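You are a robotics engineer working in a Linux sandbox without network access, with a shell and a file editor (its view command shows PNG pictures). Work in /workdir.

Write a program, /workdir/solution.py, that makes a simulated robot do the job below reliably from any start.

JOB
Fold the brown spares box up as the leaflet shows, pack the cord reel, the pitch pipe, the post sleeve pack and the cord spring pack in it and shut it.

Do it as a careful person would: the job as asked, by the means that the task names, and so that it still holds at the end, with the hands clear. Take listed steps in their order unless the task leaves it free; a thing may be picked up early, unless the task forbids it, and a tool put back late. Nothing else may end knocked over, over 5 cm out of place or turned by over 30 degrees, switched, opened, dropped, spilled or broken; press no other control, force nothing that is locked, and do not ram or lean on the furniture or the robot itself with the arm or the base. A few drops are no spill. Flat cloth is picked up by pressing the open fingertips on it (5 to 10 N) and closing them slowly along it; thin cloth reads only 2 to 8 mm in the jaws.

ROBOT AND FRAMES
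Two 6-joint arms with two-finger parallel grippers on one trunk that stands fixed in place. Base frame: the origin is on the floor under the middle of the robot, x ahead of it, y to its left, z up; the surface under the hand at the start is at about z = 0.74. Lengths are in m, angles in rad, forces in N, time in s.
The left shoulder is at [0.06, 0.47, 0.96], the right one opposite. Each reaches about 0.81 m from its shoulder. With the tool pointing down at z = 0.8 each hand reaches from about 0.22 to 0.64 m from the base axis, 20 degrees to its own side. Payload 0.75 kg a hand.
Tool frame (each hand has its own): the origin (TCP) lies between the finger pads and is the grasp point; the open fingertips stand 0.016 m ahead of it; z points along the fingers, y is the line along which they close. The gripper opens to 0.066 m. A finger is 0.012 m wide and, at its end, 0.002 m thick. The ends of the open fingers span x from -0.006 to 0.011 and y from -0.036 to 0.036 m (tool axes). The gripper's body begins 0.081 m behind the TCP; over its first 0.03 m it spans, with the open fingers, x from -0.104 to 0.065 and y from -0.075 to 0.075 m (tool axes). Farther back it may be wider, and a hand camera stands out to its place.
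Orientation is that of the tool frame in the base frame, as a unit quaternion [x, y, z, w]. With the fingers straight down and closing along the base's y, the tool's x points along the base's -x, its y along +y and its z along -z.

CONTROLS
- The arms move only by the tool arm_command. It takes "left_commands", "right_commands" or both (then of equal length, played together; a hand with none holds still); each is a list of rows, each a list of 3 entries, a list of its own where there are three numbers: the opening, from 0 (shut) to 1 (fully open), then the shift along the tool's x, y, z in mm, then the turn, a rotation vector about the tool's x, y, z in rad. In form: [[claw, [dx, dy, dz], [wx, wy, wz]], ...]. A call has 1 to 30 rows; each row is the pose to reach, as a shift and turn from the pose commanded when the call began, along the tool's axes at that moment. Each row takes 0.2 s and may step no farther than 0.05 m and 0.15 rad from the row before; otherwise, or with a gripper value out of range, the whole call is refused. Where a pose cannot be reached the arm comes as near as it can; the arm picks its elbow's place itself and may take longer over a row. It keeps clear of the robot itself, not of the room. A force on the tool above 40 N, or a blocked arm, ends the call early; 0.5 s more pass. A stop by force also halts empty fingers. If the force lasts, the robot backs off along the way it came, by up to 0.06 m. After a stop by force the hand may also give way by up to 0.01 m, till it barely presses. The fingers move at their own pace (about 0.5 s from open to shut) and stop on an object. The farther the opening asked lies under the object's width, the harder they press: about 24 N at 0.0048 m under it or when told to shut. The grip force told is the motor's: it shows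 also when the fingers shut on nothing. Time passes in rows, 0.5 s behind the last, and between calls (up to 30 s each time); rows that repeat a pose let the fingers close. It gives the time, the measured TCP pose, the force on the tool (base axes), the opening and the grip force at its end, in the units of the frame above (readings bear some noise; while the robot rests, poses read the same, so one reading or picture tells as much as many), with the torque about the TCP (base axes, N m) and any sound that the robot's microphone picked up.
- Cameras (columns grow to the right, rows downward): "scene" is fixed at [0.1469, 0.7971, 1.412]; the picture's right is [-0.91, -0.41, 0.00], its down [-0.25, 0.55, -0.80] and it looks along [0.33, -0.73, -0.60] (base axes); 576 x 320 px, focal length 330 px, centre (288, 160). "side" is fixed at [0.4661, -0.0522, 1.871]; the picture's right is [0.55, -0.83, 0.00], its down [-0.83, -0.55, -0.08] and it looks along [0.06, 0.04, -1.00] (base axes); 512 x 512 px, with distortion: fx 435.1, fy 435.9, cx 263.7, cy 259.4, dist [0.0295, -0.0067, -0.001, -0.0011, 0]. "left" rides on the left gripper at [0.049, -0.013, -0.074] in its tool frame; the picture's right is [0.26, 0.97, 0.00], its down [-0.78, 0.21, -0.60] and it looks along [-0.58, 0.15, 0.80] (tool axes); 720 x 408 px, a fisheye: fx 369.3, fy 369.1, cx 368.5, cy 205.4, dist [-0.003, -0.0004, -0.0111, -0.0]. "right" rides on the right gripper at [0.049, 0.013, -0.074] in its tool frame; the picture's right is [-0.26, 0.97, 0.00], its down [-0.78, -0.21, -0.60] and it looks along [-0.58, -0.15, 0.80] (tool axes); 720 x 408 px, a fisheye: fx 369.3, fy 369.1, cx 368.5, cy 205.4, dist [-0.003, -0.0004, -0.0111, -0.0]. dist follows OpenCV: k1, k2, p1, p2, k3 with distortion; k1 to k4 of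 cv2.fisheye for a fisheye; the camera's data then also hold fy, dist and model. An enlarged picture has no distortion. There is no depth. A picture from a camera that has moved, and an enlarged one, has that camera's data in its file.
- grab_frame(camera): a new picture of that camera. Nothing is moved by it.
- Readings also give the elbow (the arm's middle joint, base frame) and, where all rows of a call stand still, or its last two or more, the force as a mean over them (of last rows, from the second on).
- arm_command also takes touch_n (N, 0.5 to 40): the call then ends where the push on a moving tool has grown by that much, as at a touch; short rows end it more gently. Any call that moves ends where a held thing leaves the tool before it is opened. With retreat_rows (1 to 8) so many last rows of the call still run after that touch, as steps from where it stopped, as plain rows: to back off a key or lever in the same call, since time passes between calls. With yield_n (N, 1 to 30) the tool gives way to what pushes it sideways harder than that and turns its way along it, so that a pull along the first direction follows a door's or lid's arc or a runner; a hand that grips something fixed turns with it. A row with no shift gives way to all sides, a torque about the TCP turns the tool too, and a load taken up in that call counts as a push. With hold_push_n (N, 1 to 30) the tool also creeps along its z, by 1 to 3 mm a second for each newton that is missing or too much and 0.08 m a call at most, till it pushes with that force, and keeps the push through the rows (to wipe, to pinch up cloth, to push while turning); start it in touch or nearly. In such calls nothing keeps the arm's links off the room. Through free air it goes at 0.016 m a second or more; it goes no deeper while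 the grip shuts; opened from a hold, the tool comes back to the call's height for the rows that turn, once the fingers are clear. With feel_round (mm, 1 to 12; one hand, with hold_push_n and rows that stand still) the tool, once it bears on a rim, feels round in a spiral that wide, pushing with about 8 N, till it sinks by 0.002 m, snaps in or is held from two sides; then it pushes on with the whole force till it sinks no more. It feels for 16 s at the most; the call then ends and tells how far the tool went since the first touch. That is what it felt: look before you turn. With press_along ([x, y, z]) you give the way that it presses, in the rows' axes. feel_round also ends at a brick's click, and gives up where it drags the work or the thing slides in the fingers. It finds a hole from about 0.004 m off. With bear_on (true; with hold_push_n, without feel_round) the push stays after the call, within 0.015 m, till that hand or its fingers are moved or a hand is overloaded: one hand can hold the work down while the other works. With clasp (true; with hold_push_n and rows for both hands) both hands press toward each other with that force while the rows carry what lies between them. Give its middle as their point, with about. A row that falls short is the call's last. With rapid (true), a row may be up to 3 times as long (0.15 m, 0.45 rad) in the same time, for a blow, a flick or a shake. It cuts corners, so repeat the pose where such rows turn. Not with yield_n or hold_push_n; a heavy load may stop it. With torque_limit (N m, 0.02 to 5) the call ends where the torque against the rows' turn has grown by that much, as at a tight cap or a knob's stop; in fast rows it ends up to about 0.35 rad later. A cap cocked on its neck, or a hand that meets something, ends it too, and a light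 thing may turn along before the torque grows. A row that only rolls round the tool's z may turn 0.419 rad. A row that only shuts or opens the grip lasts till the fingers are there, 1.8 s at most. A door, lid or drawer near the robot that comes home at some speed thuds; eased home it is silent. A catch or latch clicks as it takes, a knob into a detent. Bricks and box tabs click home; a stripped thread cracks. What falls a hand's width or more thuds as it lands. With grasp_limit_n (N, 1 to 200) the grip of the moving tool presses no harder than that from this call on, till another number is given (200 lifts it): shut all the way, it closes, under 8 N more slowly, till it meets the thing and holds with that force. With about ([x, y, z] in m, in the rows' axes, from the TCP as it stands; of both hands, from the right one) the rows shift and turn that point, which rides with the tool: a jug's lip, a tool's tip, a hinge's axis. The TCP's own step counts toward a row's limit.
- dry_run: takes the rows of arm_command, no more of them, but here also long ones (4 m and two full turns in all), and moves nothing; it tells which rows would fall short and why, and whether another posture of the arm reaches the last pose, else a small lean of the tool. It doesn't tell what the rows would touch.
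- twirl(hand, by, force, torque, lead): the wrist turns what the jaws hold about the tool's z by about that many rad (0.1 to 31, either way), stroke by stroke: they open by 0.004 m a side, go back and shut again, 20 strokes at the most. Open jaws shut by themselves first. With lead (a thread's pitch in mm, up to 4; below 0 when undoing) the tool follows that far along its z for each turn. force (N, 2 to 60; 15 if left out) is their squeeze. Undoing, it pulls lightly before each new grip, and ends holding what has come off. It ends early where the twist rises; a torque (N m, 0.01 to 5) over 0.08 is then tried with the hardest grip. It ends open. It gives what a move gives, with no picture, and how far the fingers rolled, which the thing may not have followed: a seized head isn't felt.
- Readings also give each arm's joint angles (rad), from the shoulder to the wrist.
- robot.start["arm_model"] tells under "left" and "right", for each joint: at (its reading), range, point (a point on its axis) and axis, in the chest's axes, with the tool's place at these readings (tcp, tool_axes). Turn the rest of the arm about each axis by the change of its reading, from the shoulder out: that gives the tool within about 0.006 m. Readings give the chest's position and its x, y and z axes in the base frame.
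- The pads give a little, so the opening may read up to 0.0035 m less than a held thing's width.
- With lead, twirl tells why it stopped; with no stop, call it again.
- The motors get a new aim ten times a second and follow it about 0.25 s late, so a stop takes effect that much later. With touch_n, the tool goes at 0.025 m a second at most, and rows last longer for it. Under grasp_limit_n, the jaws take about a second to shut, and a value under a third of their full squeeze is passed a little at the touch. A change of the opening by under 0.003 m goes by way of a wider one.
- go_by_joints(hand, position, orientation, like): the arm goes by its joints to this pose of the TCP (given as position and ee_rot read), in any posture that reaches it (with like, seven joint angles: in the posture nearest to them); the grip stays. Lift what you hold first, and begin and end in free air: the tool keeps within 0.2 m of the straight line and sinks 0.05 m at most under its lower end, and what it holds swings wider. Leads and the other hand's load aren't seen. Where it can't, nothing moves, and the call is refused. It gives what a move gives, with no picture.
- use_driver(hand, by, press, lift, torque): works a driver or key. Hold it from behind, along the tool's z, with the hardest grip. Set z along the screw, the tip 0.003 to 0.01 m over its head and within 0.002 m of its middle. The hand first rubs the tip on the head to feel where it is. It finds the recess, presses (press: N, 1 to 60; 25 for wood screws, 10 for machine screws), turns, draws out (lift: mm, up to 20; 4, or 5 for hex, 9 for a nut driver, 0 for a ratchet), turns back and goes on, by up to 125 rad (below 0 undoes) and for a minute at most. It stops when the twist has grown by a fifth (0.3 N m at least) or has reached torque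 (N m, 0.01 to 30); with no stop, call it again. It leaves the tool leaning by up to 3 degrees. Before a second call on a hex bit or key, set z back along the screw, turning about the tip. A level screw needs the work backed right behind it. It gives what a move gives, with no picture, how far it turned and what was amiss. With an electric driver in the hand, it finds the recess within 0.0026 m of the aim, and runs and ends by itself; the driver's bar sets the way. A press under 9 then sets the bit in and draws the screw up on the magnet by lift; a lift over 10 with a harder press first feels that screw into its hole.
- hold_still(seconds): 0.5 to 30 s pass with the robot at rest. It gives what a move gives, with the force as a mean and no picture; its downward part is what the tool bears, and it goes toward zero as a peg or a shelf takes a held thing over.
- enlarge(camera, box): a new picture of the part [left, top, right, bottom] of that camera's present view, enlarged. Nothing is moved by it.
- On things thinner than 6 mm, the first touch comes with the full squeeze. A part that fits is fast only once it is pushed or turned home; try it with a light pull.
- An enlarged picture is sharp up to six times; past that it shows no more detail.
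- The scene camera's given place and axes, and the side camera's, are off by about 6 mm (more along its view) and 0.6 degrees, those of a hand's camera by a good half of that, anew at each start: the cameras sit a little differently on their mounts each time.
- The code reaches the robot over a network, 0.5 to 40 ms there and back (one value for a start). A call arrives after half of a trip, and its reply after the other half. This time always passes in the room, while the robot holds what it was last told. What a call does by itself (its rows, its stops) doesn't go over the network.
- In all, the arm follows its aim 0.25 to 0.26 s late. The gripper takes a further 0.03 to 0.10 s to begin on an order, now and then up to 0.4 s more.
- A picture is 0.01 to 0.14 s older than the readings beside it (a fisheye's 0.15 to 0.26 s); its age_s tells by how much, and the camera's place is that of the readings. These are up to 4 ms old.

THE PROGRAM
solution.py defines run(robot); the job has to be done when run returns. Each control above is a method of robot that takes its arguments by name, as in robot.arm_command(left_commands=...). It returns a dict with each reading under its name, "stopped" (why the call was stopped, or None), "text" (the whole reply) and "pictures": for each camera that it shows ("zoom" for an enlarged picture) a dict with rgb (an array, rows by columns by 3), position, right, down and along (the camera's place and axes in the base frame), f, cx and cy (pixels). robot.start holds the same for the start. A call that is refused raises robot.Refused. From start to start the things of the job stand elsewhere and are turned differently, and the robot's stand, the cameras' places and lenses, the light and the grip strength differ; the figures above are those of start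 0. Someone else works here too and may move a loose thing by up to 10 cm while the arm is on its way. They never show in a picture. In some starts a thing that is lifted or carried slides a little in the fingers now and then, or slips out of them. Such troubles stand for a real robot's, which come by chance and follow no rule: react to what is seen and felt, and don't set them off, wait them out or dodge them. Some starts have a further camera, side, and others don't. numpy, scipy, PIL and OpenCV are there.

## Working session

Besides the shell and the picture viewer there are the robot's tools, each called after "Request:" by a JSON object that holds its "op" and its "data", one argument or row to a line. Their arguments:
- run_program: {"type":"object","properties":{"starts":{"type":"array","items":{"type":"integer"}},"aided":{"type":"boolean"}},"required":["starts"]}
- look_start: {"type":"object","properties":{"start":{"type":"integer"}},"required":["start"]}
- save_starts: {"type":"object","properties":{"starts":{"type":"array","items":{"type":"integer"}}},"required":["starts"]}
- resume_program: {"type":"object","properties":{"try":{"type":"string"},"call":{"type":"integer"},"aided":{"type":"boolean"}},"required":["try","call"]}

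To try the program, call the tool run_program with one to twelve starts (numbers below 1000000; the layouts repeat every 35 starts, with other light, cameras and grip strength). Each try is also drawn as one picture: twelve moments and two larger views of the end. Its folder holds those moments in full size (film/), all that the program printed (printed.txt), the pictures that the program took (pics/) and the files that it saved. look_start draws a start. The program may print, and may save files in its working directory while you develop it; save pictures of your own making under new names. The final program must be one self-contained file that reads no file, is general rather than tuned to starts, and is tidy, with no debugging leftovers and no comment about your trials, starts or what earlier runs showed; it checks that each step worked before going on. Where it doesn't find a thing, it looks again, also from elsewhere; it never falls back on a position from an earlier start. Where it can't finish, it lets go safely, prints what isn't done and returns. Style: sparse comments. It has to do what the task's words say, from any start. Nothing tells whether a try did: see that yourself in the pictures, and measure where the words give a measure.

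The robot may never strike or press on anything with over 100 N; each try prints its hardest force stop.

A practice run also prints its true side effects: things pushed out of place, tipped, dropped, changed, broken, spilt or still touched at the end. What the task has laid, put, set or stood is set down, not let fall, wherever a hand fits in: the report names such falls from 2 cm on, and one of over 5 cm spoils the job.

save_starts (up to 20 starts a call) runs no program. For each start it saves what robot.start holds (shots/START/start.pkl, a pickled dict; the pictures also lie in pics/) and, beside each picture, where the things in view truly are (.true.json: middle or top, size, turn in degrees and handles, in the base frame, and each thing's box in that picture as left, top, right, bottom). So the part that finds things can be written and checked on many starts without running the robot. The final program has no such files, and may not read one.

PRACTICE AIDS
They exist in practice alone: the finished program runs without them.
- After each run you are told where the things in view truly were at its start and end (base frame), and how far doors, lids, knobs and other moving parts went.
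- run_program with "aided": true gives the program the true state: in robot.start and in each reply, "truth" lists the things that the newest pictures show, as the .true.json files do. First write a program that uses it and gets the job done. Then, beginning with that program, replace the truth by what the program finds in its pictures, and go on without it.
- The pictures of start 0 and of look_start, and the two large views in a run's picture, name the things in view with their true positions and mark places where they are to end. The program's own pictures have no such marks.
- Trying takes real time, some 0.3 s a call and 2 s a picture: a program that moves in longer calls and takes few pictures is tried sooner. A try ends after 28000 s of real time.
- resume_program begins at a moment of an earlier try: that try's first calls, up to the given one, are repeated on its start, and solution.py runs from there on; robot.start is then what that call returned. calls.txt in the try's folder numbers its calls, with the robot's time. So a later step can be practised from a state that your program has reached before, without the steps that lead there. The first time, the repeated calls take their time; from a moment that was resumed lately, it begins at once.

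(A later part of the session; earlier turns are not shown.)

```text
truly, at the end (base frame, m): brown spares box middle [0.378, -0.012, 0.741], turned 174.0 degrees; cord reel middle [0.414, -0.05, 0.754], turned 59.0 degrees; brown spares box inside top [0.378, -0.014, 0.743], turned 174.0 degrees; cord spring pack middle [0.338, 0.022, 0.752], turned 174.0 degrees; brown spares box wall top middle [0.387, 0.071, 0.793], turned to 89.2 degrees (shut 90.0, open 0.0); brown spares box lid flap middle [0.386, 0.063, 0.771], turned to 87.4 degrees (shut 90.0, open 0.0); brown spares box front wall middle [0.387, 0.074, 0.767], turned to 89.4 degrees (shut 90.0, open 0.0); brown spares box inner wall middle [0.387, 0.067, 0.768], turned to 90.0 degrees (shut 90.0, open 0.0); brown spares box back wall middle [0.369, -0.099, 0.767], turned to 87.8 degrees (shut 90.0, open 0.0); brown spares box left front ear middle [0.454, 0.064, 0.767], turned to 89.6 degrees (shut 90.0, open 0.0); brown spares box right front ear middle [0.32, 0.078, 0.767], turned to 89.6 degrees (shut 90.0, open 0.0); brown spares box lid middle [0.378, -0.019, 0.792], turned to 92.3 degrees (shut 90.0, open 0.0); brown spares box right back ear middle [0.303, -0.087, 0.767], turned to 92.1 degrees (shut 90.0, open 0.0); brown spares box left back ear middle [0.438, -0.101, 0.767], turned to 91.9 degrees (shut 90.0, open 0.0); brown spares box left lid wing middle [0.468, -0.025, 0.773], turned to 95.7 degrees (shut 90.0, open 0.0); brown spares box right lid wing middle [0.288, -0.007, 0.773], turned to 95.0 degrees (shut 90.0, open 0.0)
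truly, parts that move: brown spares box right lid wing turns from 90 (shut) to 0 (open) degrees: 0 at the start, 0 to 163.9 on the way, 95 at the end; brown spares box right back ear turns from 90 (shut) to 0 (open) degrees: 0 at the start, -50.8 to 162.8 on the way, 92.1 at the end; brown spares box lid turns from 90 (shut) to 0 (open) degrees: 0 at the start, -0.1 to 92.3 on the way, 92.3 at the end; brown spares box back wall turns from 90 (shut) to 0 (open) degrees: -0 at the start, -0.1 to 91.3 on the way, 87.8 at the end; brown spares box lid flap turns from 90 (shut) to 0 (open) degrees: 0 at the start, -41.2 to 122.6 on the way, 87.4 at the end; brown spares box right side turns from 90 (shut) to 0 (open) degrees: 0 at the start, -0.1 to 152.6 on the way, 90.3 at the end; brown spares box front wall turns from 90 (shut) to 0 (open) degrees: -0 at the start, -0 to 90.5 on the way, 89.4 at the end; brown spares box wall top turns from 90 (shut) to 0 (open) degrees: -0 at the start, -0 to 97.8 on the way, 89.2 at the end
Done: the box is folded, packed and shut.

start 111: the program ran to its end; ended at 975 s after 643 calls; force stops 0; side effects: none; picture: runs/098_start111/film.png
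truly, at the start (base frame, m): brown spares box middle [0.406, -0.019, 0.741], turned -157.0 degrees; cord reel middle [0.483, 0.45, 0.751], turned 170.0 degrees; brown spares box inside top [0.407, -0.02, 0.743], turned -157.0 degrees; pitch pipe middle [0.553, 0.343, 0.749], turned -133.0 degrees; post sleeve pack middle [0.434, -0.425, 0.75], turned -176.0 degrees; cord spring pack middle [0.601, -0.382, 0.749], turned -165.0 degrees; brown spares box right back ear middle [0.338, -0.17, 0.741], turned to 0.0 degrees (shut 90.0, open 0.0); brown spares box right side middle [0.294, -0.067, 0.741], turned to 0.0 degrees (shut 90.0, open 0.0); brown spares box back wall middle [0.45, -0.122, 0.741], turned to -0.0 degrees (shut 90.0, open 0.0); brown spares box right lid wing middle [0.391, -0.268, 0.741], turned to 0.0 degrees (shut 90.0, open 0.0); brown spares box inner wall middle [0.34, 0.137, 0.741], turned to -0.0 degrees (shut 90.0, open 0.0); brown spares box right front ear middle [0.25, 0.037, 0.741], turned to -0.0 degrees (shut 90.0, open 0.0); brown spares box wall top middle [0.351, 0.111, 0.741], turned to -0.0 degrees (shut 90.0, open 0.0); brown spares box front wall middle [0.362, 0.084, 0.741], turned to -0.0 degrees (shut 90.0, open 0.0); brown spares box lid middle [0.492, -0.221, 0.741], turned to 0.0 degrees (shut 90.0, open 0.0); brown spares box left back ear middle [0.562, -0.074, 0.741], turned to 0.0 degrees (shut 90.0, open 0.0)
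truly, at the end (base frame, m): brown spares box middle [0.383, -0.014, 0.741], turned 174.0 degrees; cord reel middle [0.419, -0.049, 0.754], turned 55.0 degrees; brown spares box inside top [0.383, -0.016, 0.743], turned 174.0 degrees; pitch pipe middle [0.424, 0.012, 0.752], turned 112.0 degrees; post sleeve pack middle [0.331, -0.039, 0.753], turned 175.0 degrees; cord spring pack middle [0.341, 0.02, 0.752], turned 173.0 degrees; brown spares box wall top middle [0.392, 0.069, 0.793], turned to 87.8 degrees (shut 90.0, open 0.0); brown spares box lid flap middle [0.391, 0.061, 0.772], turned to 87.7 degrees (shut 90.0, open 0.0); brown spares box front wall middle [0.392, 0.072, 0.767], turned to 89.4 degrees (shut 90.0, open 0.0); brown spares box inner wall middle [0.391, 0.065, 0.768], turned to 91.4 degrees (shut 90.0, open 0.0); brown spares box right front ear middle [0.325, 0.076, 0.767], turned to 89.6 degrees (shut 90.0, open 0.0); brown spares box left front ear middle [0.459, 0.062, 0.767], turned to 89.6 degrees (shut 90.0, open 0.0); brown spares box back wall middle [0.374, -0.101, 0.767], turned to 87.9 degrees (shut 90.0, open 0.0); brown spares box lid middle [0.382, -0.021, 0.793], turned to 92.0 degrees (shut 90.0, open 0.0); brown spares box right back ear middle [0.307, -0.088, 0.767], turned to 93.5 degrees (shut 90.0, open 0.0); brown spares box left back ear middle [0.442, -0.102, 0.767], turned to 92.8 degrees (shut 90.0, open 0.0)
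truly, parts that move: brown spares box right back ear turns from 90 (shut) to 0 (open) degrees: 0 at the start, -56.4 to 163.7 on the way, 93.5 at the end; brown spares box right side turns from 90 (shut) to 0 (open) degrees: 0 at the start, -0.1 to 154.2 on the way, 90.8 at the end; brown spares box back wall turns from 90 (shut) to 0 (open) degrees: -0 at the start, -1.5 to 91.2 on the way, 87.9 at the end; brown spares box right lid wing turns from 90 (shut) to 0 (open) degrees: 0 at the start, 0 to 165.4 on the way, 96.4 at the end; brown spares box inner wall turns from 90 (shut) to 0 (open) degrees: -0 at the start, -0 to 109.8 on the way, 91.4 at the end; brown spares box right front ear turns from 90 (shut) to 0 (open) degrees: -0 at the start, -56.5 to 156 on the way, 89.6 at the end; brown spares box wall top turns from 90 (shut) to 0 (open) degrees: -0 at the start, -0 to 97.4 on the way, 87.8 at the end; brown spares box front wall turns from 90 (shut) to 0 (open) degrees: -0 at the start, -0 to 90.5 on the way, 89.4 at the end
Once more, moving the box into reach: it fell short.
Once more, moving the box into reach: it fell short.
Done: the box is folded, packed and shut.

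start 112: the program ran to its end; ended at 1147 s after 722 calls; force stops 0; side effects: none; picture: runs/098_start112/film.png
truly, at the start (base frame, m): brown spares box middle [0.462, -0.078, 0.741], turned -168.0 degrees; cord reel middle [0.548, 0.292, 0.751], turned 138.0 degrees; brown spares box inside top [0.462, -0.08, 0.743], turned -168.0 degrees; pitch pipe middle [0.357, 0.324, 0.749], turned -180.0 degrees; post sleeve pack middle [0.296, -0.434, 0.75], turned 104.0 degrees; cord spring pack middle [0.416, -0.523, 0.749], turned -30.0 degrees; brown spares box right lid wing middle [0.398, -0.319, 0.741], turned to 0.0 degrees (shut 90.0, open 0.0); brown spares box lid middle [0.507, -0.293, 0.741], turned to 0.0 degrees (shut 90.0, open 0.0); brown spares box right front ear middle [0.319, 0.007, 0.741], turned to -0.0 degrees (shut 90.0, open 0.0); brown spares box inner wall middle [0.427, 0.088, 0.741], turned to -0.0 degrees (shut 90.0, open 0.0); brown spares box right back ear middle [0.365, -0.213, 0.741], turned to 0.0 degrees (shut 90.0, open 0.0); brown spares box wall top middle [0.433, 0.06, 0.741], turned to -0.0 degrees (shut 90.0, open 0.0); brown spares box back wall middle [0.485, -0.188, 0.741], turned to -0.0 degrees (shut 90.0, open 0.0); brown spares box front wall middle [0.439, 0.032, 0.741], turned to -0.0 degrees (shut 90.0, open 0.0); brown spares box lid flap middle [0.528, -0.393, 0.741], turned to 0.0 degrees (shut 90.0, open 0.0); brown spares box left lid wing middle [0.617, -0.273, 0.741], turned to 0.0 degrees (shut 90.0, open 0.0)
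truly, at the end (base frame, m): brown spares box middle [0.372, -0.013, 0.741], turned 174.0 degrees; cord reel middle [0.407, -0.047, 0.754], turned 22.0 degrees; pitch pipe middle [0.412, 0.008, 0.752], turned 84.0 degrees; post sleeve pack middle [0.321, -0.036, 0.753], turned -6.0 degrees; cord spring pack middle [0.325, 0.019, 0.752], turned 174.0 degrees; brown spares box wall top middle [0.381, 0.07, 0.793], turned to 87.7 degrees (shut 90.0, open 0.0); brown spares box lid flap middle [0.381, 0.062, 0.774], turned to 88.3 degrees (shut 90.0, open 0.0); brown spares box front wall middle [0.382, 0.074, 0.767], turned to 89.4 degrees (shut 90.0, open 0.0); brown spares box inner wall middle [0.381, 0.067, 0.768], turned to 91.5 degrees (shut 90.0, open 0.0); brown spares box back wall middle [0.362, -0.1, 0.767], turned to 87.7 degrees (shut 90.0, open 0.0); brown spares box left front ear middle [0.448, 0.063, 0.767], turned to 89.6 degrees (shut 90.0, open 0.0); brown spares box right front ear middle [0.315, 0.078, 0.766], turned to 89.6 degrees (shut 90.0, open 0.0); brown spares box lid middle [0.371, -0.02, 0.794], turned to 91.2 degrees (shut 90.0, open 0.0); brown spares box right back ear middle [0.296, -0.086, 0.766], turned to 92.8 degrees (shut 90.0, open 0.0); brown spares box left back ear middle [0.431, -0.102, 0.767], turned to 91.9 degrees (shut 90.0, open 0.0); brown spares box left lid wing middle [0.462, -0.026, 0.774], turned to 94.4 degrees (shut 90.0, open 0.0)
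truly, parts that move: brown spares box right lid wing turns from 90 (shut) to 0 (open) degrees: 0 at the start, -0.4 to 162.1 on the way, 95.1 at the end; brown spares box lid turns from 90 (shut) to 0 (open) degrees: 0 at the start, -0.4 to 91.2 on the way, 91.2 at the end; brown spares box right front ear turns from 90 (shut) to 0 (open) degrees: -0 at the start, -66.8 to 158.6 on the way, 89.6 at the end; brown spares box inner wall turns from 90 (shut) to 0 (open) degrees: -0 at the start, -0 to 109.5 on the way, 91.5 at the end; brown spares box right back ear turns from 90 (shut) to 0 (open) degrees: 0 at the start, -66.7 to 160.7 on the way, 92.8 at the end; brown spares box wall top turns from 90 (shut) to 0 (open) degrees: -0 at the start, -0 to 98.2 on the way, 87.7 at the end; brown spares box back wall turns from 90 (shut) to 0 (open) degrees: -0 at the start, -0.9 to 90.8 on the way, 87.7 at the end; brown spares box front wall turns from 90 (shut) to 0 (open) degrees: -0 at the start, -0 to 90.5 on the way, 89.4 at the end
Once more, moving the box into reach: it fell short.
Done: the box is folded, packed and shut.

start 115: the program ran to its end; ended at 411 s after 326 calls; force stops 1, the hardest at 43 N; side effects: none; picture: runs/098_start115/film.png
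truly, at the start (base frame, m): brown spares box middle [0.397, 0.056, 0.741], turned 24.0 degrees; cord reel middle [0.543, 0.493, 0.751], turned -127.0 degrees; brown spares box inside top [0.396, 0.057, 0.743], turned 24.0 degrees; pitch pipe middle [0.27, 0.447, 0.749], turned -93.0 degrees; post sleeve pack middle [0.281, -0.283, 0.75], turned -109.0 degrees; cord spring pack middle [0.437, -0.394, 0.749], turned -122.0 degrees; brown spares box left front ear middle [0.331, -0.097, 0.741], turned to -0.0 degrees (shut 90.0, open 0.0); brown spares box left side middle [0.285, 0.006, 0.741], turned to 0.0 degrees (shut 90.0, open 0.0); brown spares box front wall middle [0.442, -0.047, 0.741], turned to -0.0 degrees (shut 90.0, open 0.0); brown spares box wall top middle [0.454, -0.074, 0.741], turned to -0.0 degrees (shut 90.0, open 0.0); brown spares box left back ear middle [0.24, 0.108, 0.741], turned to 0.0 degrees (shut 90.0, open 0.0); brown spares box inner wall middle [0.466, -0.1, 0.741], turned to -0.0 degrees (shut 90.0, open 0.0); brown spares box back wall middle [0.352, 0.158, 0.741], turned to -0.0 degrees (shut 90.0, open 0.0); brown spares box lid middle [0.308, 0.256, 0.741], turned to 0.0 degrees (shut 90.0, open 0.0); brown spares box right lid wing middle [0.409, 0.304, 0.741], turned to 0.0 degrees (shut 90.0, open 0.0); brown spares box right front ear middle [0.554, 0.002, 0.741], turned to -0.0 degrees (shut 90.0, open 0.0)
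truly, at the end (base frame, m): brown spares box middle [0.434, 0.055, 0.741], turned -7.0 degrees; cord reel middle [0.543, 0.493, 0.751], turned -127.0 degrees; brown spares box inside top [0.434, 0.057, 0.743], turned -7.0 degrees; pitch pipe middle [0.27, 0.447, 0.749], turned -93.0 degrees; post sleeve pack middle [0.281, -0.283, 0.75], turned -109.0 degrees; cord spring pack middle [0.417, -0.443, 0.749], turned -129.0 degrees; brown spares box inner wall middle [0.42, -0.058, 0.812], turned to 8.4 degrees (shut 90.0, open 0.0); brown spares box wall top middle [0.42, -0.063, 0.784], turned to 41.2 degrees (shut 90.0, open 0.0); brown spares box front wall middle [0.422, -0.047, 0.761], turned to 50.4 degrees (shut 90.0, open 0.0); brown spares box right front ear middle [0.493, -0.035, 0.769], turned to 91.4 degrees (shut 90.0, open 0.0); brown spares box left front ear middle [0.359, -0.017, 0.765], turned to 94.0 degrees (shut 90.0, open 0.0); brown spares box left back ear middle [0.337, 0.175, 0.768], turned to -34.3 degrees (shut 90.0, open 0.0); brown spares box left side middle [0.34, 0.067, 0.767], turned to 94.3 degrees (shut 90.0, open 0.0); brown spares box right side middle [0.532, 0.044, 0.767], turned to 85.7 degrees (shut 90.0, open 0.0); brown spares box back wall middle [0.448, 0.167, 0.741], turned to -0.0 degrees (shut 90.0, open 0.0); brown spares box left lid wing middle [0.35, 0.29, 0.742], turned to 0.3 degrees (shut 90.0, open 0.0)
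truly, parts that move: brown spares box left front ear turns from 90 (shut) to 0 (open) degrees: -0 at the start, -67.1 to 105.4 on the way, 94 at the end; brown spares box left side turns from 90 (shut) to 0 (open) degrees: 0 at the start, 0 to 157.5 on the way, 94.3 at the end; brown spares box front wall turns from 90 (shut) to 0 (open) degrees: -0 at the start, -0 to 90.5 on the way, 50.4 at the end; brown spares box wall top turns from 90 (shut) to 0 (open) degrees: -0 at the start, -0 to 76.4 on the way, 41.2 at the end; brown spares box left back ear turns from 90 (shut) to 0 (open) degrees: 0 at the start, -67.1 to 2 on the way, -34.3 at the end; brown spares box inner wall turns from 90 (shut) to 0 (open) degrees: -0 at the start, -0 to 21.9 on the way, 8.4 at the end; brown spares box back wall turns from 90 (shut) to 0 (open) degrees: -0 at the start, -0.2 to 0.3 on the way, -0 at the end; brown spares box lid turns from 90 (shut) to 0 (open) degrees: 0 at the start, -0.1 to 0.1 on the way, -0 at the end
Once more, moving the box into reach: it fell short.
Once more, pressing the tabs home: the box has moved.
Once more, pressing the tabs home: the box has moved.
Once more, pressing the tabs home: the box has moved.
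Not done: pressing the tabs home and all that follows it (the box has moved).

start 123: the program ran to its end; ended at 1185 s after 740 calls; force stops 0; side effects: none; picture: runs/098_start123/film.png
truly, at the start (base frame, m): brown spares box middle [0.334, 0.105, 0.741], turned 165.0 degrees; cord reel middle [0.514, 0.472, 0.751], turned 110.0 degrees; brown spares box inside top [0.334, 0.103, 0.743], turned 165.0 degrees; pitch pipe middle [0.299, 0.399, 0.749], turned 95.0 degrees; post sleeve pack middle [0.215, -0.332, 0.75], turned -108.0 degrees; cord spring pack middle [0.39, -0.416, 0.749], turned 0.0 degrees; brown spares box back wall middle [0.304, -0.003, 0.741], turned to -0.0 degrees (shut 90.0, open 0.0); brown spares box left back ear middle [0.422, -0.035, 0.741], turned to 0.0 degrees (shut 90.0, open 0.0); brown spares box lid middle [0.276, -0.106, 0.741], turned to 0.0 degrees (shut 90.0, open 0.0); brown spares box left lid wing middle [0.383, -0.139, 0.741], turned to 0.0 degrees (shut 90.0, open 0.0); brown spares box left side middle [0.452, 0.073, 0.741], turned to 0.0 degrees (shut 90.0, open 0.0); brown spares box right back ear middle [0.187, 0.03, 0.741], turned to 0.0 degrees (shut 90.0, open 0.0); brown spares box right lid wing middle [0.167, -0.08, 0.741], turned to 0.0 degrees (shut 90.0, open 0.0); brown spares box lid flap middle [0.249, -0.205, 0.741], turned to 0.0 degrees (shut 90.0, open 0.0); brown spares box inner wall middle [0.379, 0.269, 0.741], turned to -0.0 degrees (shut 90.0, open 0.0); brown spares box wall top middle [0.371, 0.241, 0.741], turned to -0.0 degrees (shut 90.0, open 0.0)
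truly, at the end (base frame, m): brown spares box middle [0.377, -0.014, 0.741], turned 173.0 degrees; cord reel middle [0.414, -0.045, 0.754], turned -26.0 degrees; brown spares box inside top [0.377, -0.016, 0.743], turned 173.0 degrees; pitch pipe middle [0.42, 0.01, 0.752], turned -20.0 degrees; post sleeve pack middle [0.325, -0.039, 0.753], turned 173.0 degrees; cord spring pack middle [0.337, 0.021, 0.752], turned 173.0 degrees; brown spares box wall top middle [0.387, 0.069, 0.793], turned to 88.3 degrees (shut 90.0, open 0.0); brown spares box lid flap middle [0.386, 0.061, 0.773], turned to 88.0 degrees (shut 90.0, open 0.0); brown spares box front wall middle [0.387, 0.072, 0.767], turned to 89.4 degrees (shut 90.0, open 0.0); brown spares box inner wall middle [0.386, 0.065, 0.768], turned to 90.9 degrees (shut 90.0, open 0.0); brown spares box left front ear middle [0.454, 0.061, 0.767], turned to 89.6 degrees (shut 90.0, open 0.0); brown spares box right front ear middle [0.32, 0.077, 0.766], turned to 89.6 degrees (shut 90.0, open 0.0); brown spares box lid middle [0.376, -0.021, 0.793], turned to 91.7 degrees (shut 90.0, open 0.0); brown spares box back wall middle [0.367, -0.101, 0.767], turned to 87.8 degrees (shut 90.0, open 0.0); brown spares box right back ear middle [0.3, -0.087, 0.766], turned to 93.1 degrees (shut 90.0, open 0.0); brown spares box left back ear middle [0.435, -0.103, 0.767], turned to 92.1 degrees (shut 90.0, open 0.0)
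truly, parts that move: brown spares box back wall turns from 90 (shut) to 0 (open) degrees: -0 at the start, -0.5 to 91.3 on the way, 87.8 at the end; brown spares box left back ear turns from 90 (shut) to 0 (open) degrees: 0 at the start, -44.8 to 160.3 on the way, 92.1 at the end; brown spares box lid turns from 90 (shut) to 0 (open) degrees: 0 at the start, -0.1 to 91.7 on the way, 91.7 at the end; brown spares box left lid wing turns from 90 (shut) to 0 (open) degrees: 0 at the start, 0 to 160.7 on the way, 91.9 at the end; brown spares box left side turns from 90 (shut) to 0 (open) degrees: 0 at the start, 0 to 151.3 on the way, 89.2 at the end; brown spares box right back ear turns from 90 (shut) to 0 (open) degrees: 0 at the start, -68.3 to 162.8 on the way, 93.1 at the end; brown spares box right lid wing turns from 90 (shut) to 0 (open) degrees: 0 at the start, 0 to 159.3 on the way, 91.7 at the end; brown spares box lid flap turns from 90 (shut) to 0 (open) degrees: 0 at the start, -40.1 to 122.9 on the way, 88 at the end
Done: the box is folded, packed and shut.

start 124: the program ran to its end; ended at 996 s after 637 calls; force stops 0; side effects: none; picture: runs/098_start124/film.png
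truly, at the start (base frame, m): brown spares box middle [0.422, 0.036, 0.741], turned 177.0 degrees; cord reel middle [0.337, 0.32, 0.751], turned -6.0 degrees; brown spares box inside top [0.422, 0.034, 0.743], turned 177.0 degrees; pitch pipe middle [0.657, 0.275, 0.749], turned -112.0 degrees; post sleeve pack middle [0.707, -0.446, 0.75], turned -6.0 degrees; cord spring pack middle [0.345, -0.378, 0.749], turned 140.0 degrees; brown spares box right side middle [0.3, 0.042, 0.741], turned to 0.0 degrees (shut 90.0, open 0.0); brown spares box right front ear middle [0.305, 0.154, 0.741], turned to -0.0 degrees (shut 90.0, open 0.0); brown spares box front wall middle [0.427, 0.148, 0.741], turned to -0.0 degrees (shut 90.0, open 0.0); brown spares box wall top middle [0.429, 0.177, 0.741], turned to -0.0 degrees (shut 90.0, open 0.0); brown spares box inner wall middle [0.43, 0.205, 0.741], turned to -0.0 degrees (shut 90.0, open 0.0); brown spares box right back ear middle [0.295, -0.07, 0.741], turned to 0.0 degrees (shut 90.0, open 0.0); brown spares box back wall middle [0.417, -0.076, 0.741], turned to -0.0 degrees (shut 90.0, open 0.0); brown spares box right lid wing middle [0.3, -0.181, 0.741], turned to 0.0 degrees (shut 90.0, open 0.0); brown spares box lid middle [0.412, -0.183, 0.741], turned to 0.0 degrees (shut 90.0, open 0.0); brown spares box left side middle [0.544, 0.03, 0.741], turned to 0.0 degrees (shut 90.0, open 0.0)
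truly, at the end (base frame, m): brown spares box middle [0.375, -0.004, 0.741], turned 175.0 degrees; cord reel middle [0.41, -0.039, 0.754], turned -101.0 degrees; brown spares box inside top [0.375, -0.006, 0.743], turned 175.0 degrees; pitch pipe middle [0.415, 0.022, 0.752], turned 132.0 degrees; post sleeve pack middle [0.326, -0.029, 0.753], turned 175.0 degrees; cord spring pack middle [0.331, 0.034, 0.752], turned -5.0 degrees; brown spares box wall top middle [0.382, 0.079, 0.793], turned to 87.4 degrees (shut 90.0, open 0.0); brown spares box lid flap middle [0.381, 0.071, 0.777], turned to 88.8 degrees (shut 90.0, open 0.0); brown spares box front wall middle [0.383, 0.083, 0.767], turned to 89.4 degrees (shut 90.0, open 0.0); brown spares box inner wall middle [0.382, 0.076, 0.768], turned to 91.7 degrees (shut 90.0, open 0.0); brown spares box back wall middle [0.367, -0.091, 0.767], turned to 87.5 degrees (shut 90.0, open 0.0); brown spares box lid middle [0.374, -0.011, 0.795], turned to 90.5 degrees (shut 90.0, open 0.0); brown spares box left front ear middle [0.449, 0.073, 0.767], turned to 89.6 degrees (shut 90.0, open 0.0); brown spares box right front ear middle [0.316, 0.085, 0.766], turned to 89.6 degrees (shut 90.0, open 0.0); brown spares box right back ear middle [0.3, -0.08, 0.766], turned to 90.3 degrees (shut 90.0, open 0.0); brown spares box left back ear middle [0.435, -0.092, 0.767], turned to 91.3 degrees (shut 90.0, open 0.0)
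truly, parts that move: brown spares box right side turns from 90 (shut) to 0 (open) degrees: 0 at the start, 0 to 156.9 on the way, 91.2 at the end; brown spares box right front ear turns from 90 (shut) to 0 (open) degrees: -0 at the start, -65.3 to 156.5 on the way, 89.6 at the end; brown spares box front wall turns from 90 (shut) to 0 (open) degrees: -0 at the start, -0 to 90.6 on the way, 89.4 at the end; brown spares box wall top turns from 90 (shut) to 0 (open) degrees: -0 at the start, -0 to 98.2 on the way, 87.4 at the end; brown spares box inner wall turns from 90 (shut) to 0 (open) degrees: -0 at the start, -0 to 111.3 on the way, 91.7 at the end; brown spares box right back ear turns from 90 (shut) to 0 (open) degrees: 0 at the start, -65.2 to 160.5 on the way, 90.3 at the end; brown spares box back wall turns from 90 (shut) to 0 (open) degrees: -0 at the start, -1.4 to 91.1 on the way, 87.5 at the end; brown spares box right lid wing turns from 90 (shut) to 0 (open) degrees: 0 at the start, 0 to 170.6 on the way, 135.1 at the end
Done: the box is folded, packed and shut.

start 129: the program ran to its end; ended at 1198 s after 771 calls; force stops 0; side effects: none; picture: runs/098_start129/film.png
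truly, at the start (base frame, m): brown spares box middle [0.491, 0.047, 0.741], turned -12.0 degrees; cord reel middle [0.32, 0.29, 0.751], turned 23.0 degrees; brown spares box inside top [0.491, 0.049, 0.743], turned -12.0 degrees; pitch pipe middle [0.294, 0.47, 0.749], turned -97.0 degrees; post sleeve pack middle [0.397, -0.286, 0.75], turned -94.0 degrees; cord spring pack middle [0.508, -0.297, 0.749], turned 41.0 degrees; brown spares box left front ear middle [0.348, -0.039, 0.741], turned to -0.0 degrees (shut 90.0, open 0.0); brown spares box inner wall middle [0.457, -0.119, 0.741], turned to -0.0 degrees (shut 90.0, open 0.0); brown spares box wall top middle [0.462, -0.091, 0.741], turned to -0.0 degrees (shut 90.0, open 0.0); brown spares box front wall middle [0.468, -0.063, 0.741], turned to -0.0 degrees (shut 90.0, open 0.0); brown spares box left back ear middle [0.393, 0.181, 0.741], turned to 0.0 degrees (shut 90.0, open 0.0); brown spares box left lid wing middle [0.425, 0.288, 0.741], turned to 0.0 degrees (shut 90.0, open 0.0); brown spares box left side middle [0.371, 0.072, 0.741], turned to 0.0 degrees (shut 90.0, open 0.0); brown spares box back wall middle [0.513, 0.157, 0.741], turned to -0.0 degrees (shut 90.0, open 0.0); brown spares box lid middle [0.534, 0.262, 0.741], turned to 0.0 degrees (shut 90.0, open 0.0); brown spares box right front ear middle [0.588, -0.087, 0.741], turned to -0.0 degrees (shut 90.0, open 0.0)
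truly, at the end (base frame, m): brown spares box middle [0.379, 0.004, 0.741], turned 6.0 degrees; cord reel middle [0.337, 0.03, 0.754], turned 114.0 degrees; brown spares box inside top [0.379, 0.006, 0.743], turned 6.0 degrees; pitch pipe middle [0.344, -0.031, 0.752], turned -41.0 degrees; post sleeve pack middle [0.422, 0.038, 0.753], turned 6.0 degrees; cord spring pack middle [0.425, -0.02, 0.752], turned -175.0 degrees; brown spares box wall top middle [0.388, -0.079, 0.793], turned to 87.8 degrees (shut 90.0, open 0.0); brown spares box lid flap middle [0.387, -0.071, 0.774], turned to 88.3 degrees (shut 90.0, open 0.0); brown spares box front wall middle [0.388, -0.082, 0.767], turned to 89.4 degrees (shut 90.0, open 0.0); brown spares box inner wall middle [0.387, -0.075, 0.768], turned to 91.4 degrees (shut 90.0, open 0.0); brown spares box back wall middle [0.371, 0.091, 0.767], turned to 87.7 degrees (shut 90.0, open 0.0); brown spares box right front ear middle [0.454, -0.072, 0.767], turned to 89.6 degrees (shut 90.0, open 0.0); brown spares box left front ear middle [0.321, -0.086, 0.766], turned to 89.6 degrees (shut 90.0, open 0.0); brown spares box lid middle [0.379, 0.011, 0.794], turned to 91.3 degrees (shut 90.0, open 0.0); brown spares box left back ear middle [0.304, 0.079, 0.766], turned to 92.9 degrees (shut 90.0, open 0.0); brown spares box right back ear middle [0.439, 0.092, 0.767], turned to 92.6 degrees (shut 90.0, open 0.0)
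truly, parts that move: brown spares box left front ear turns from 90 (shut) to 0 (open) degrees: -0 at the start, -66.4 to 157.2 on the way, 89.6 at the end; brown spares box inner wall turns from 90 (shut) to 0 (open) degrees: -0 at the start, -0 to 110.3 on the way, 91.4 at the end; brown spares box wall top turns from 90 (shut) to 0 (open) degrees: -0 at the start, -0 to 98.3 on the way, 87.8 at the end; brown spares box front wall turns from 90 (shut) to 0 (open) degrees: -0 at the start, -0 to 90.5 on the way, 89.4 at the end; brown spares box left back ear turns from 90 (shut) to 0 (open) degrees: 0 at the start, -66.3 to 162.1 on the way, 92.9 at the end; brown spares box left lid wing turns from 90 (shut) to 0 (open) degrees: 0 at the start, 0 to 159.2 on the way, 92 at the end; brown spares box left side turns from 90 (shut) to 0 (open) degrees: 0 at the start, -0.2 to 157.3 on the way, 91.1 at the end; brown spares box back wall turns from 90 (shut) to 0 (open) degrees: -0 at the start, -0.1 to 91.2 on the way, 87.7 at the end
Once more, setting the cord spring pack aside: the cord spring pack has moved.
Once more, moving the box into reach: it fell short.
Once more, packing the cord spring pack: the cord spring pack has moved.
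Once more, packing the cord spring pack: the cord spring pack has moved.
Done: the box is folded, packed and shut.
```

```bash
cd /workdir; cp -r src dev/old/src_098; ls runs/098_start115 runs/098_start115/pics | head -30; tail -75 runs/098_start115/calls.txt | cut -c1-170
```

```text
runs/098_start115:
calls.txt
film
film.png
pics
printed.txt
solution.py

runs/098_start115/pics:
000_left.json
000_left.png
000_right.json
000_right.png
000_scene.json
000_scene.png
000_side.json
000_side.png
004_left.json
004_left.png
005_right.json
005_right.png
007_zoom.json
007_zoom.png
009_left.json
009_left.png
010_right.json
010_right.png
011_zoom.json
011_zoom.png
014_left.json
252 336.6 s arm_command
253 337.8 s arm_command
254 338.9 s arm_command
255 340.0 s arm_command
256 341.1 s arm_command
257 342.2 s arm_command
258 343.3 s arm_command
259 344.1 s go_by_joints
260 344.8 s go_by_joints
261 348.4 s arm_command
262 351.9 s arm_command
263 351.9 s grab_frame
264 352.0 s grab_frame
265 352.0 s enlarge
266 354.4 s arm_command
267 355.3 s arm_command
268 356.2 s arm_command
269 357.2 s arm_command
270 358.1 s arm_command
271 359.0 s arm_command
272 359.0 s grab_frame
273 360.2 s arm_command
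274 361.5 s arm_command
275 362.6 s arm_command
276 363.7 s arm_command
277 364.4 s go_by_joints
278 365.2 s go_by_joints
279 369.2 s arm_command
280 373.1 s arm_command
281 373.1 s grab_frame
282 373.1 s grab_frame
283 373.2 s enlarge
284 375.3 s arm_command
285 376.2 s arm_command
286 376.2 s grab_frame
287 377.4 s arm_command
288 378.7 s arm_command
289 379.8 s arm_command
290 381.0 s arm_command
291 381.8 s go_by_joints
292 382.5 s go_by_joints
293 384.4 s arm_command
294 384.4 s grab_frame
295 384.4 s grab_frame
296 384.5 s enlarge
297 386.6 s arm_command
298 387.5 s arm_command
299 387.5 s grab_frame
300 388.6 s arm_command
301 389.9 s arm_command
302 391.1 s arm_command
303 392.2 s arm_command
304 392.9 s go_by_joints
305 393.6 s go_by_joints
306 395.6 s arm_command
307 395.6 s grab_frame
308 395.6 s grab_frame
309 395.6 s enlarge
310 397.7 s arm_command
311 398.6 s arm_command
312 398.6 s grab_frame
313 399.8 s arm_command
314 401.1 s arm_command
315 402.2 s arm_command
316 403.3 s arm_command
317 404.0 s go_by_joints
318 404.8 s go_by_joints
319 406.7 s arm_command
320 406.7 s grab_frame
321 406.8 s grab_frame
322 406.8 s enlarge
323 408.3 s arm_command
324 409.4 s arm_command
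325 410.1 s go_by_joints
326 410.8 s go_by_joints
```

View /workdir/runs/098_start115/film.png

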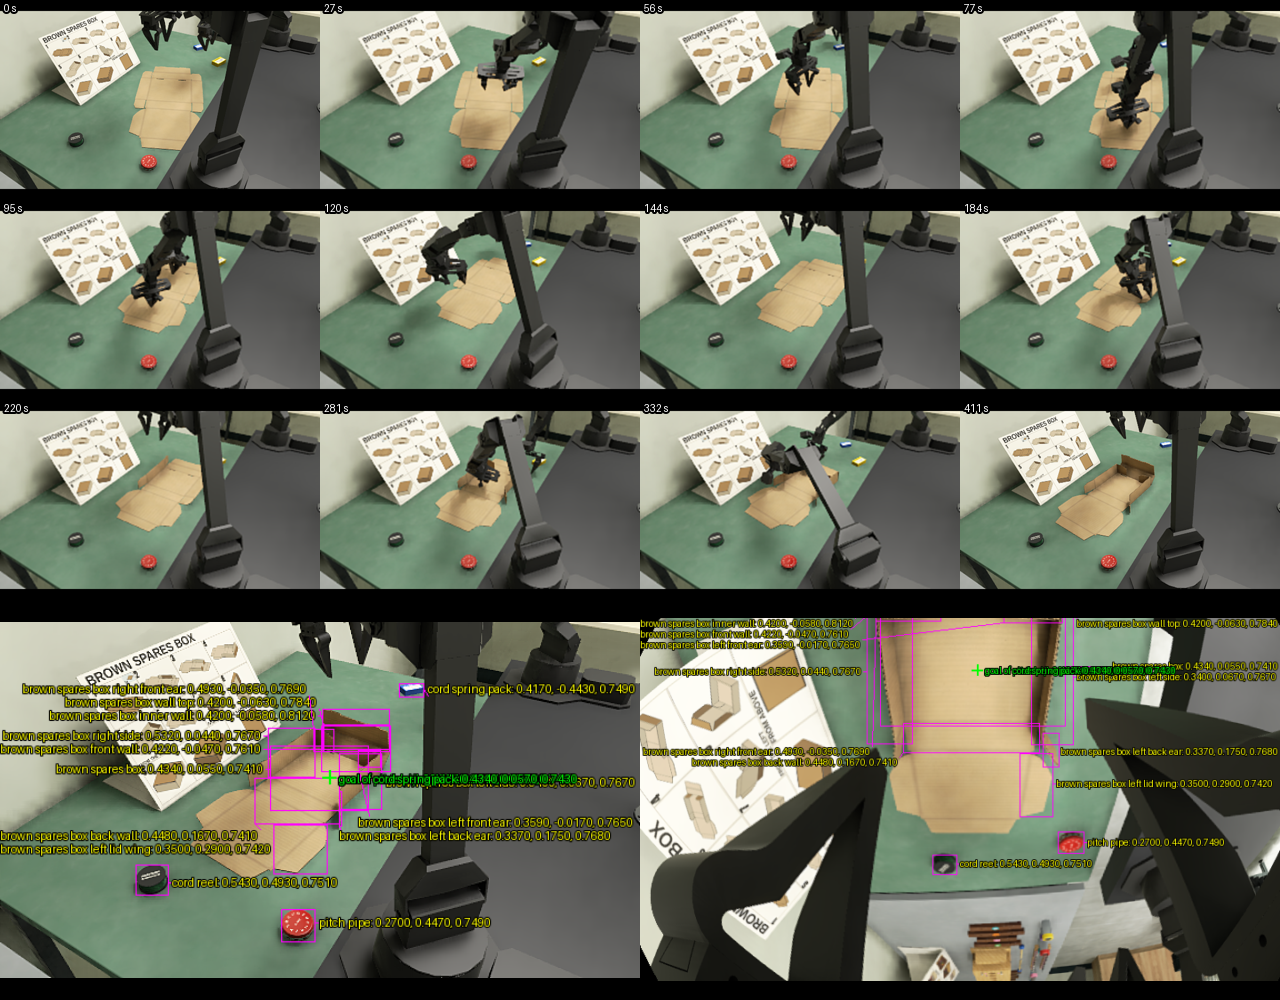

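View /workdir/runs/098_start124/film.png

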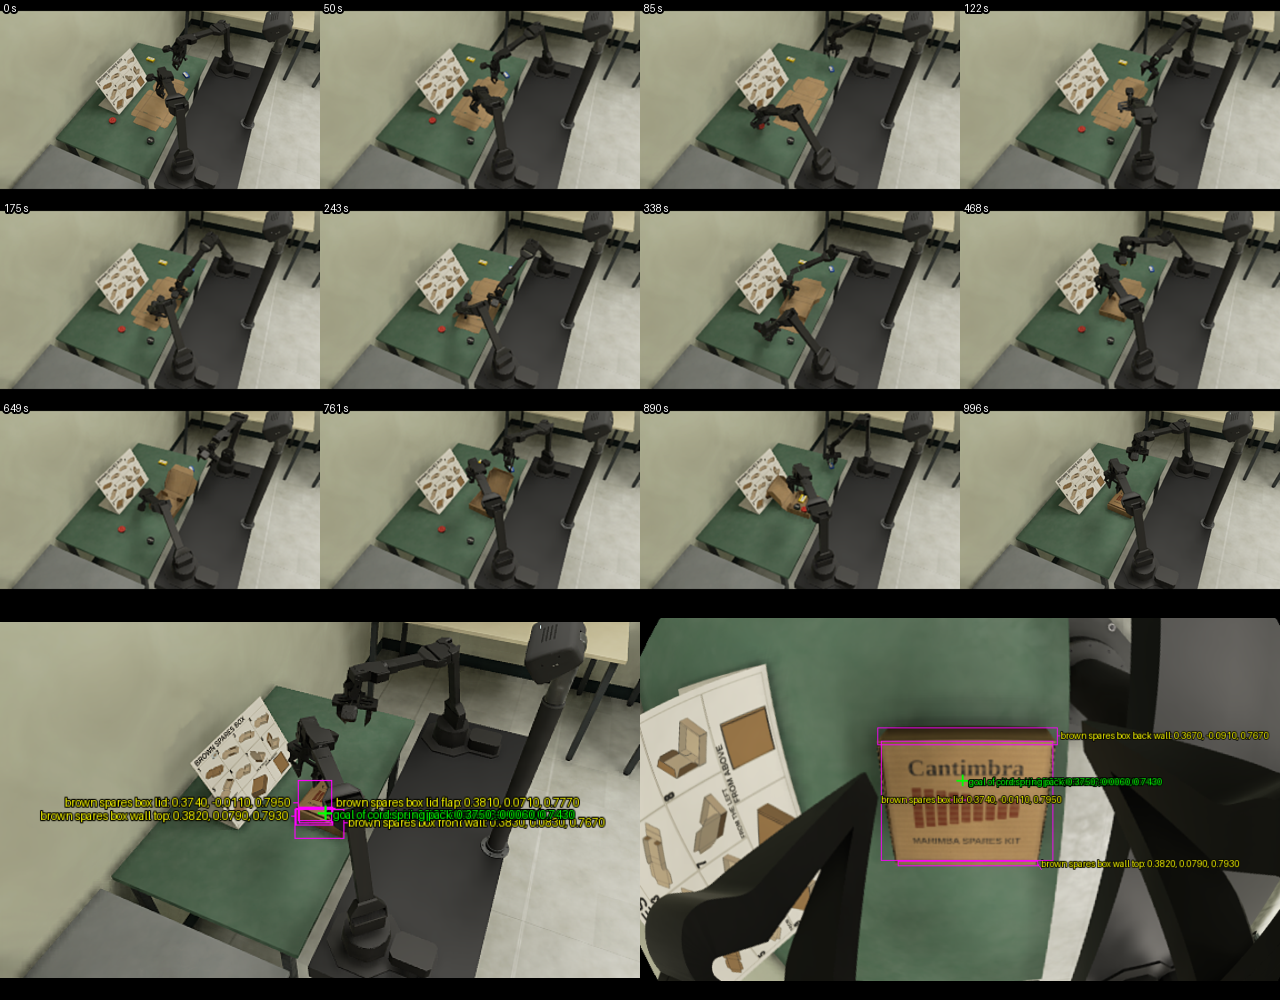

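```bash
cd /workdir; sed -n '170,262p' runs/098_start115/calls.txt | awk '{printf "%s:%s:%s ", $1,$2,substr($4,1,4)}'; echo; grep -v "arm_command$\|grab_frame$\|enlarge$\|go_by_joints$" runs/098_start115/calls.txt | head; ls runs/098_start115/pics | grep png | awk -F_ '$1>170' | tr '\n' ' '; echo; ls runs/098_start115/film; ls runs/098_start124/pics | grep png | awk -F_ '$1>380' | tr '\n' ' '
```

```text
170:201.0:grab 171:202.6:arm_ 172:204.3:arm_ 173:208.9:arm_ 174:213.2:arm_ 175:214.7:arm_ 176:216.2:arm_ 177:220.4:arm_ 178:220.4:grab 179:220.4:grab 180:220.4:enla 181:225.2:arm_ 182:226.4:arm_ 183:227.3:arm_ 184:228.2:arm_ 185:229.1:arm_ 186:230.0:arm_ 187:230.1:grab 188:230.1:grab 189:231.7:arm_ 190:233.4:arm_ 191:237.9:arm_ 192:242.3:arm_ 193:243.8:arm_ 194:245.4:arm_ 195:249.2:arm_ 196:249.2:grab 197:249.2:grab 198:249.3:enla 199:253.1:arm_ 200:254.2:arm_ 201:255.1:arm_ 202:255.1:grab 203:255.2:grab 204:256.6:arm_ 205:259.9:arm_ 206:261.9:arm_ 207:266.2:arm_ 208:270.3:arm_ 209:271.8:arm_ 210:273.3:arm_ 211:276.3:arm_ 212:276.3:grab 213:276.3:grab 214:276.4:enla 215:279.7:arm_ 216:280.9:arm_ 217:281.8:arm_ 218:282.7:arm_ 219:283.6:arm_ 220:284.5:arm_ 221:284.5:grab 222:284.6:grab 223:286.2:arm_ 224:289.6:arm_ 225:291.5:arm_ 226:295.8:arm_ 227:299.9:arm_ 228:301.5:arm_ 229:303.0:arm_ 230:305.9:arm_ 231:305.9:grab 232:306.0:grab 233:306.0:enla 234:311.0:arm_ 235:315.5:arm_ 236:316.6:arm_ 237:317.6:arm_ 238:318.5:arm_ 239:319.4:arm_ 240:320.3:arm_ 241:320.3:grab 242:320.4:grab 243:321.7:arm_ 244:323.2:arm_ 245:324.4:arm_ 246:326.1:arm_ 247:329.4:arm_ 248:330.9:arm_ 249:332.1:arm_ 250:333.4:arm_ 251:335.1:arm_ 252:336.6:arm_ 253:337.8:arm_ 254:338.9:arm_ 255:340.0:arm_ 256:341.1:arm_ 257:342.2:arm_ 258:343.3:arm_ 259:344.1:go_b 260:344.8:go_b 261:348.4:arm_ 262:351.9:arm_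 
171_left.png 172_right.png 185_right.png 186_left.png 187_zoom.png 195_right.png 196_left.png 206_right.png 207_left.png 208_zoom.png 215_left.png 216_right.png 226_right.png 227_left.png 228_zoom.png 232_right.png 233_left.png 243_right.png 244_left.png 245_zoom.png 253_right.png 254_left.png 264_right.png 265_left.png 266_zoom.png 275_right.png 276_left.png 299_right.png 300_left.png 301_zoom.png 308_right.png 318_right.png 319_left.png 320_zoom.png 323_right.png 331_right.png 332_left.png 333_zoom.png 336_right.png 345_right.png 346_left.png 347_zoom.png 350_right.png 358_right.png 359_left.png 360_zoom.png 
00_0s.png
01_27s.png
02_56s.png
03_77s.png
04_95s.png
05_120s.png
06_144s.png
07_184s.png
08_220s.png
09_281s.png
10_332s.png
11_411s.png
384_left.png 385_right.png 386_zoom.png 393_left.png 420_left.png 421_right.png 422_zoom.png 430_left.png 460_left.png 461_right.png 462_zoom.png 469_left.png 497_left.png 498_right.png 499_zoom.png 507_left.png 526_left.png 527_right.png 529_zoom.png 534_left.png 542_left.png 543_right.png 544_zoom.png 546_left.png 552_left.png 563_left.png 564_right.png 565_zoom.png 567_left.png 574_left.png 586_left.png 587_right.png 588_zoom.png 591_right.png 596_right.png 610_left.png 611_right.png 612_zoom.png 615_right.png 620_right.png 636_left.png 637_right.png 638_zoom.png 644_left.png 652_left.png 653_right.png 654_zoom.png 664_left.png 665_right.png 691_left.png 692_right.png 693_zoom.png 
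```

```bash
cd /workdir; cat > dev/tile.py <<'E'
import sys,cv2,numpy as np
out,cols,*fs=sys.argv[1:]; cols=int(cols); W,H=560,330; T=[]
for f in fs:
    im=cv2.imread(f); s=min(W/im.shape[1],H/im.shape[0]); im=cv2.resize(im,None,fx=s,fy=s,interpolation=cv2.INTER_AREA); t=np.zeros((H,W,3),np.uint8); t[:im.shape[0],:im.shape[1]]=im
    cv2.putText(t,f.split('/')[-1],(4,16),0,0.55,(0,255,255),1); T.append(t)
T+=[T[0]*0]*(-len(T)%cols); cv2.imwrite(out,np.vstack([np.hstack(T[i:i+cols]) for i in range(0,len(T),cols)]))
E
p=runs/098_start115/pics; python3 dev/tile.py /tmp/t115.png 3 $p/243_right.png $p/244_left.png $p/245_zoom.png $p/253_right.png $p/264_right.png $p/266_zoom.png $p/275_right.png $p/299_right.png $p/301_zoom.png
p=runs/098_start124/pics; python3 dev/tile.py /tmp/t124.png 3 $p/460_left.png $p/461_right.png $p/497_left.png $p/498_right.png $p/526_left.png $p/527_right.png $p/636_left.png $p/652_left.png $p/653_right.png
```

```text
(no output)
```

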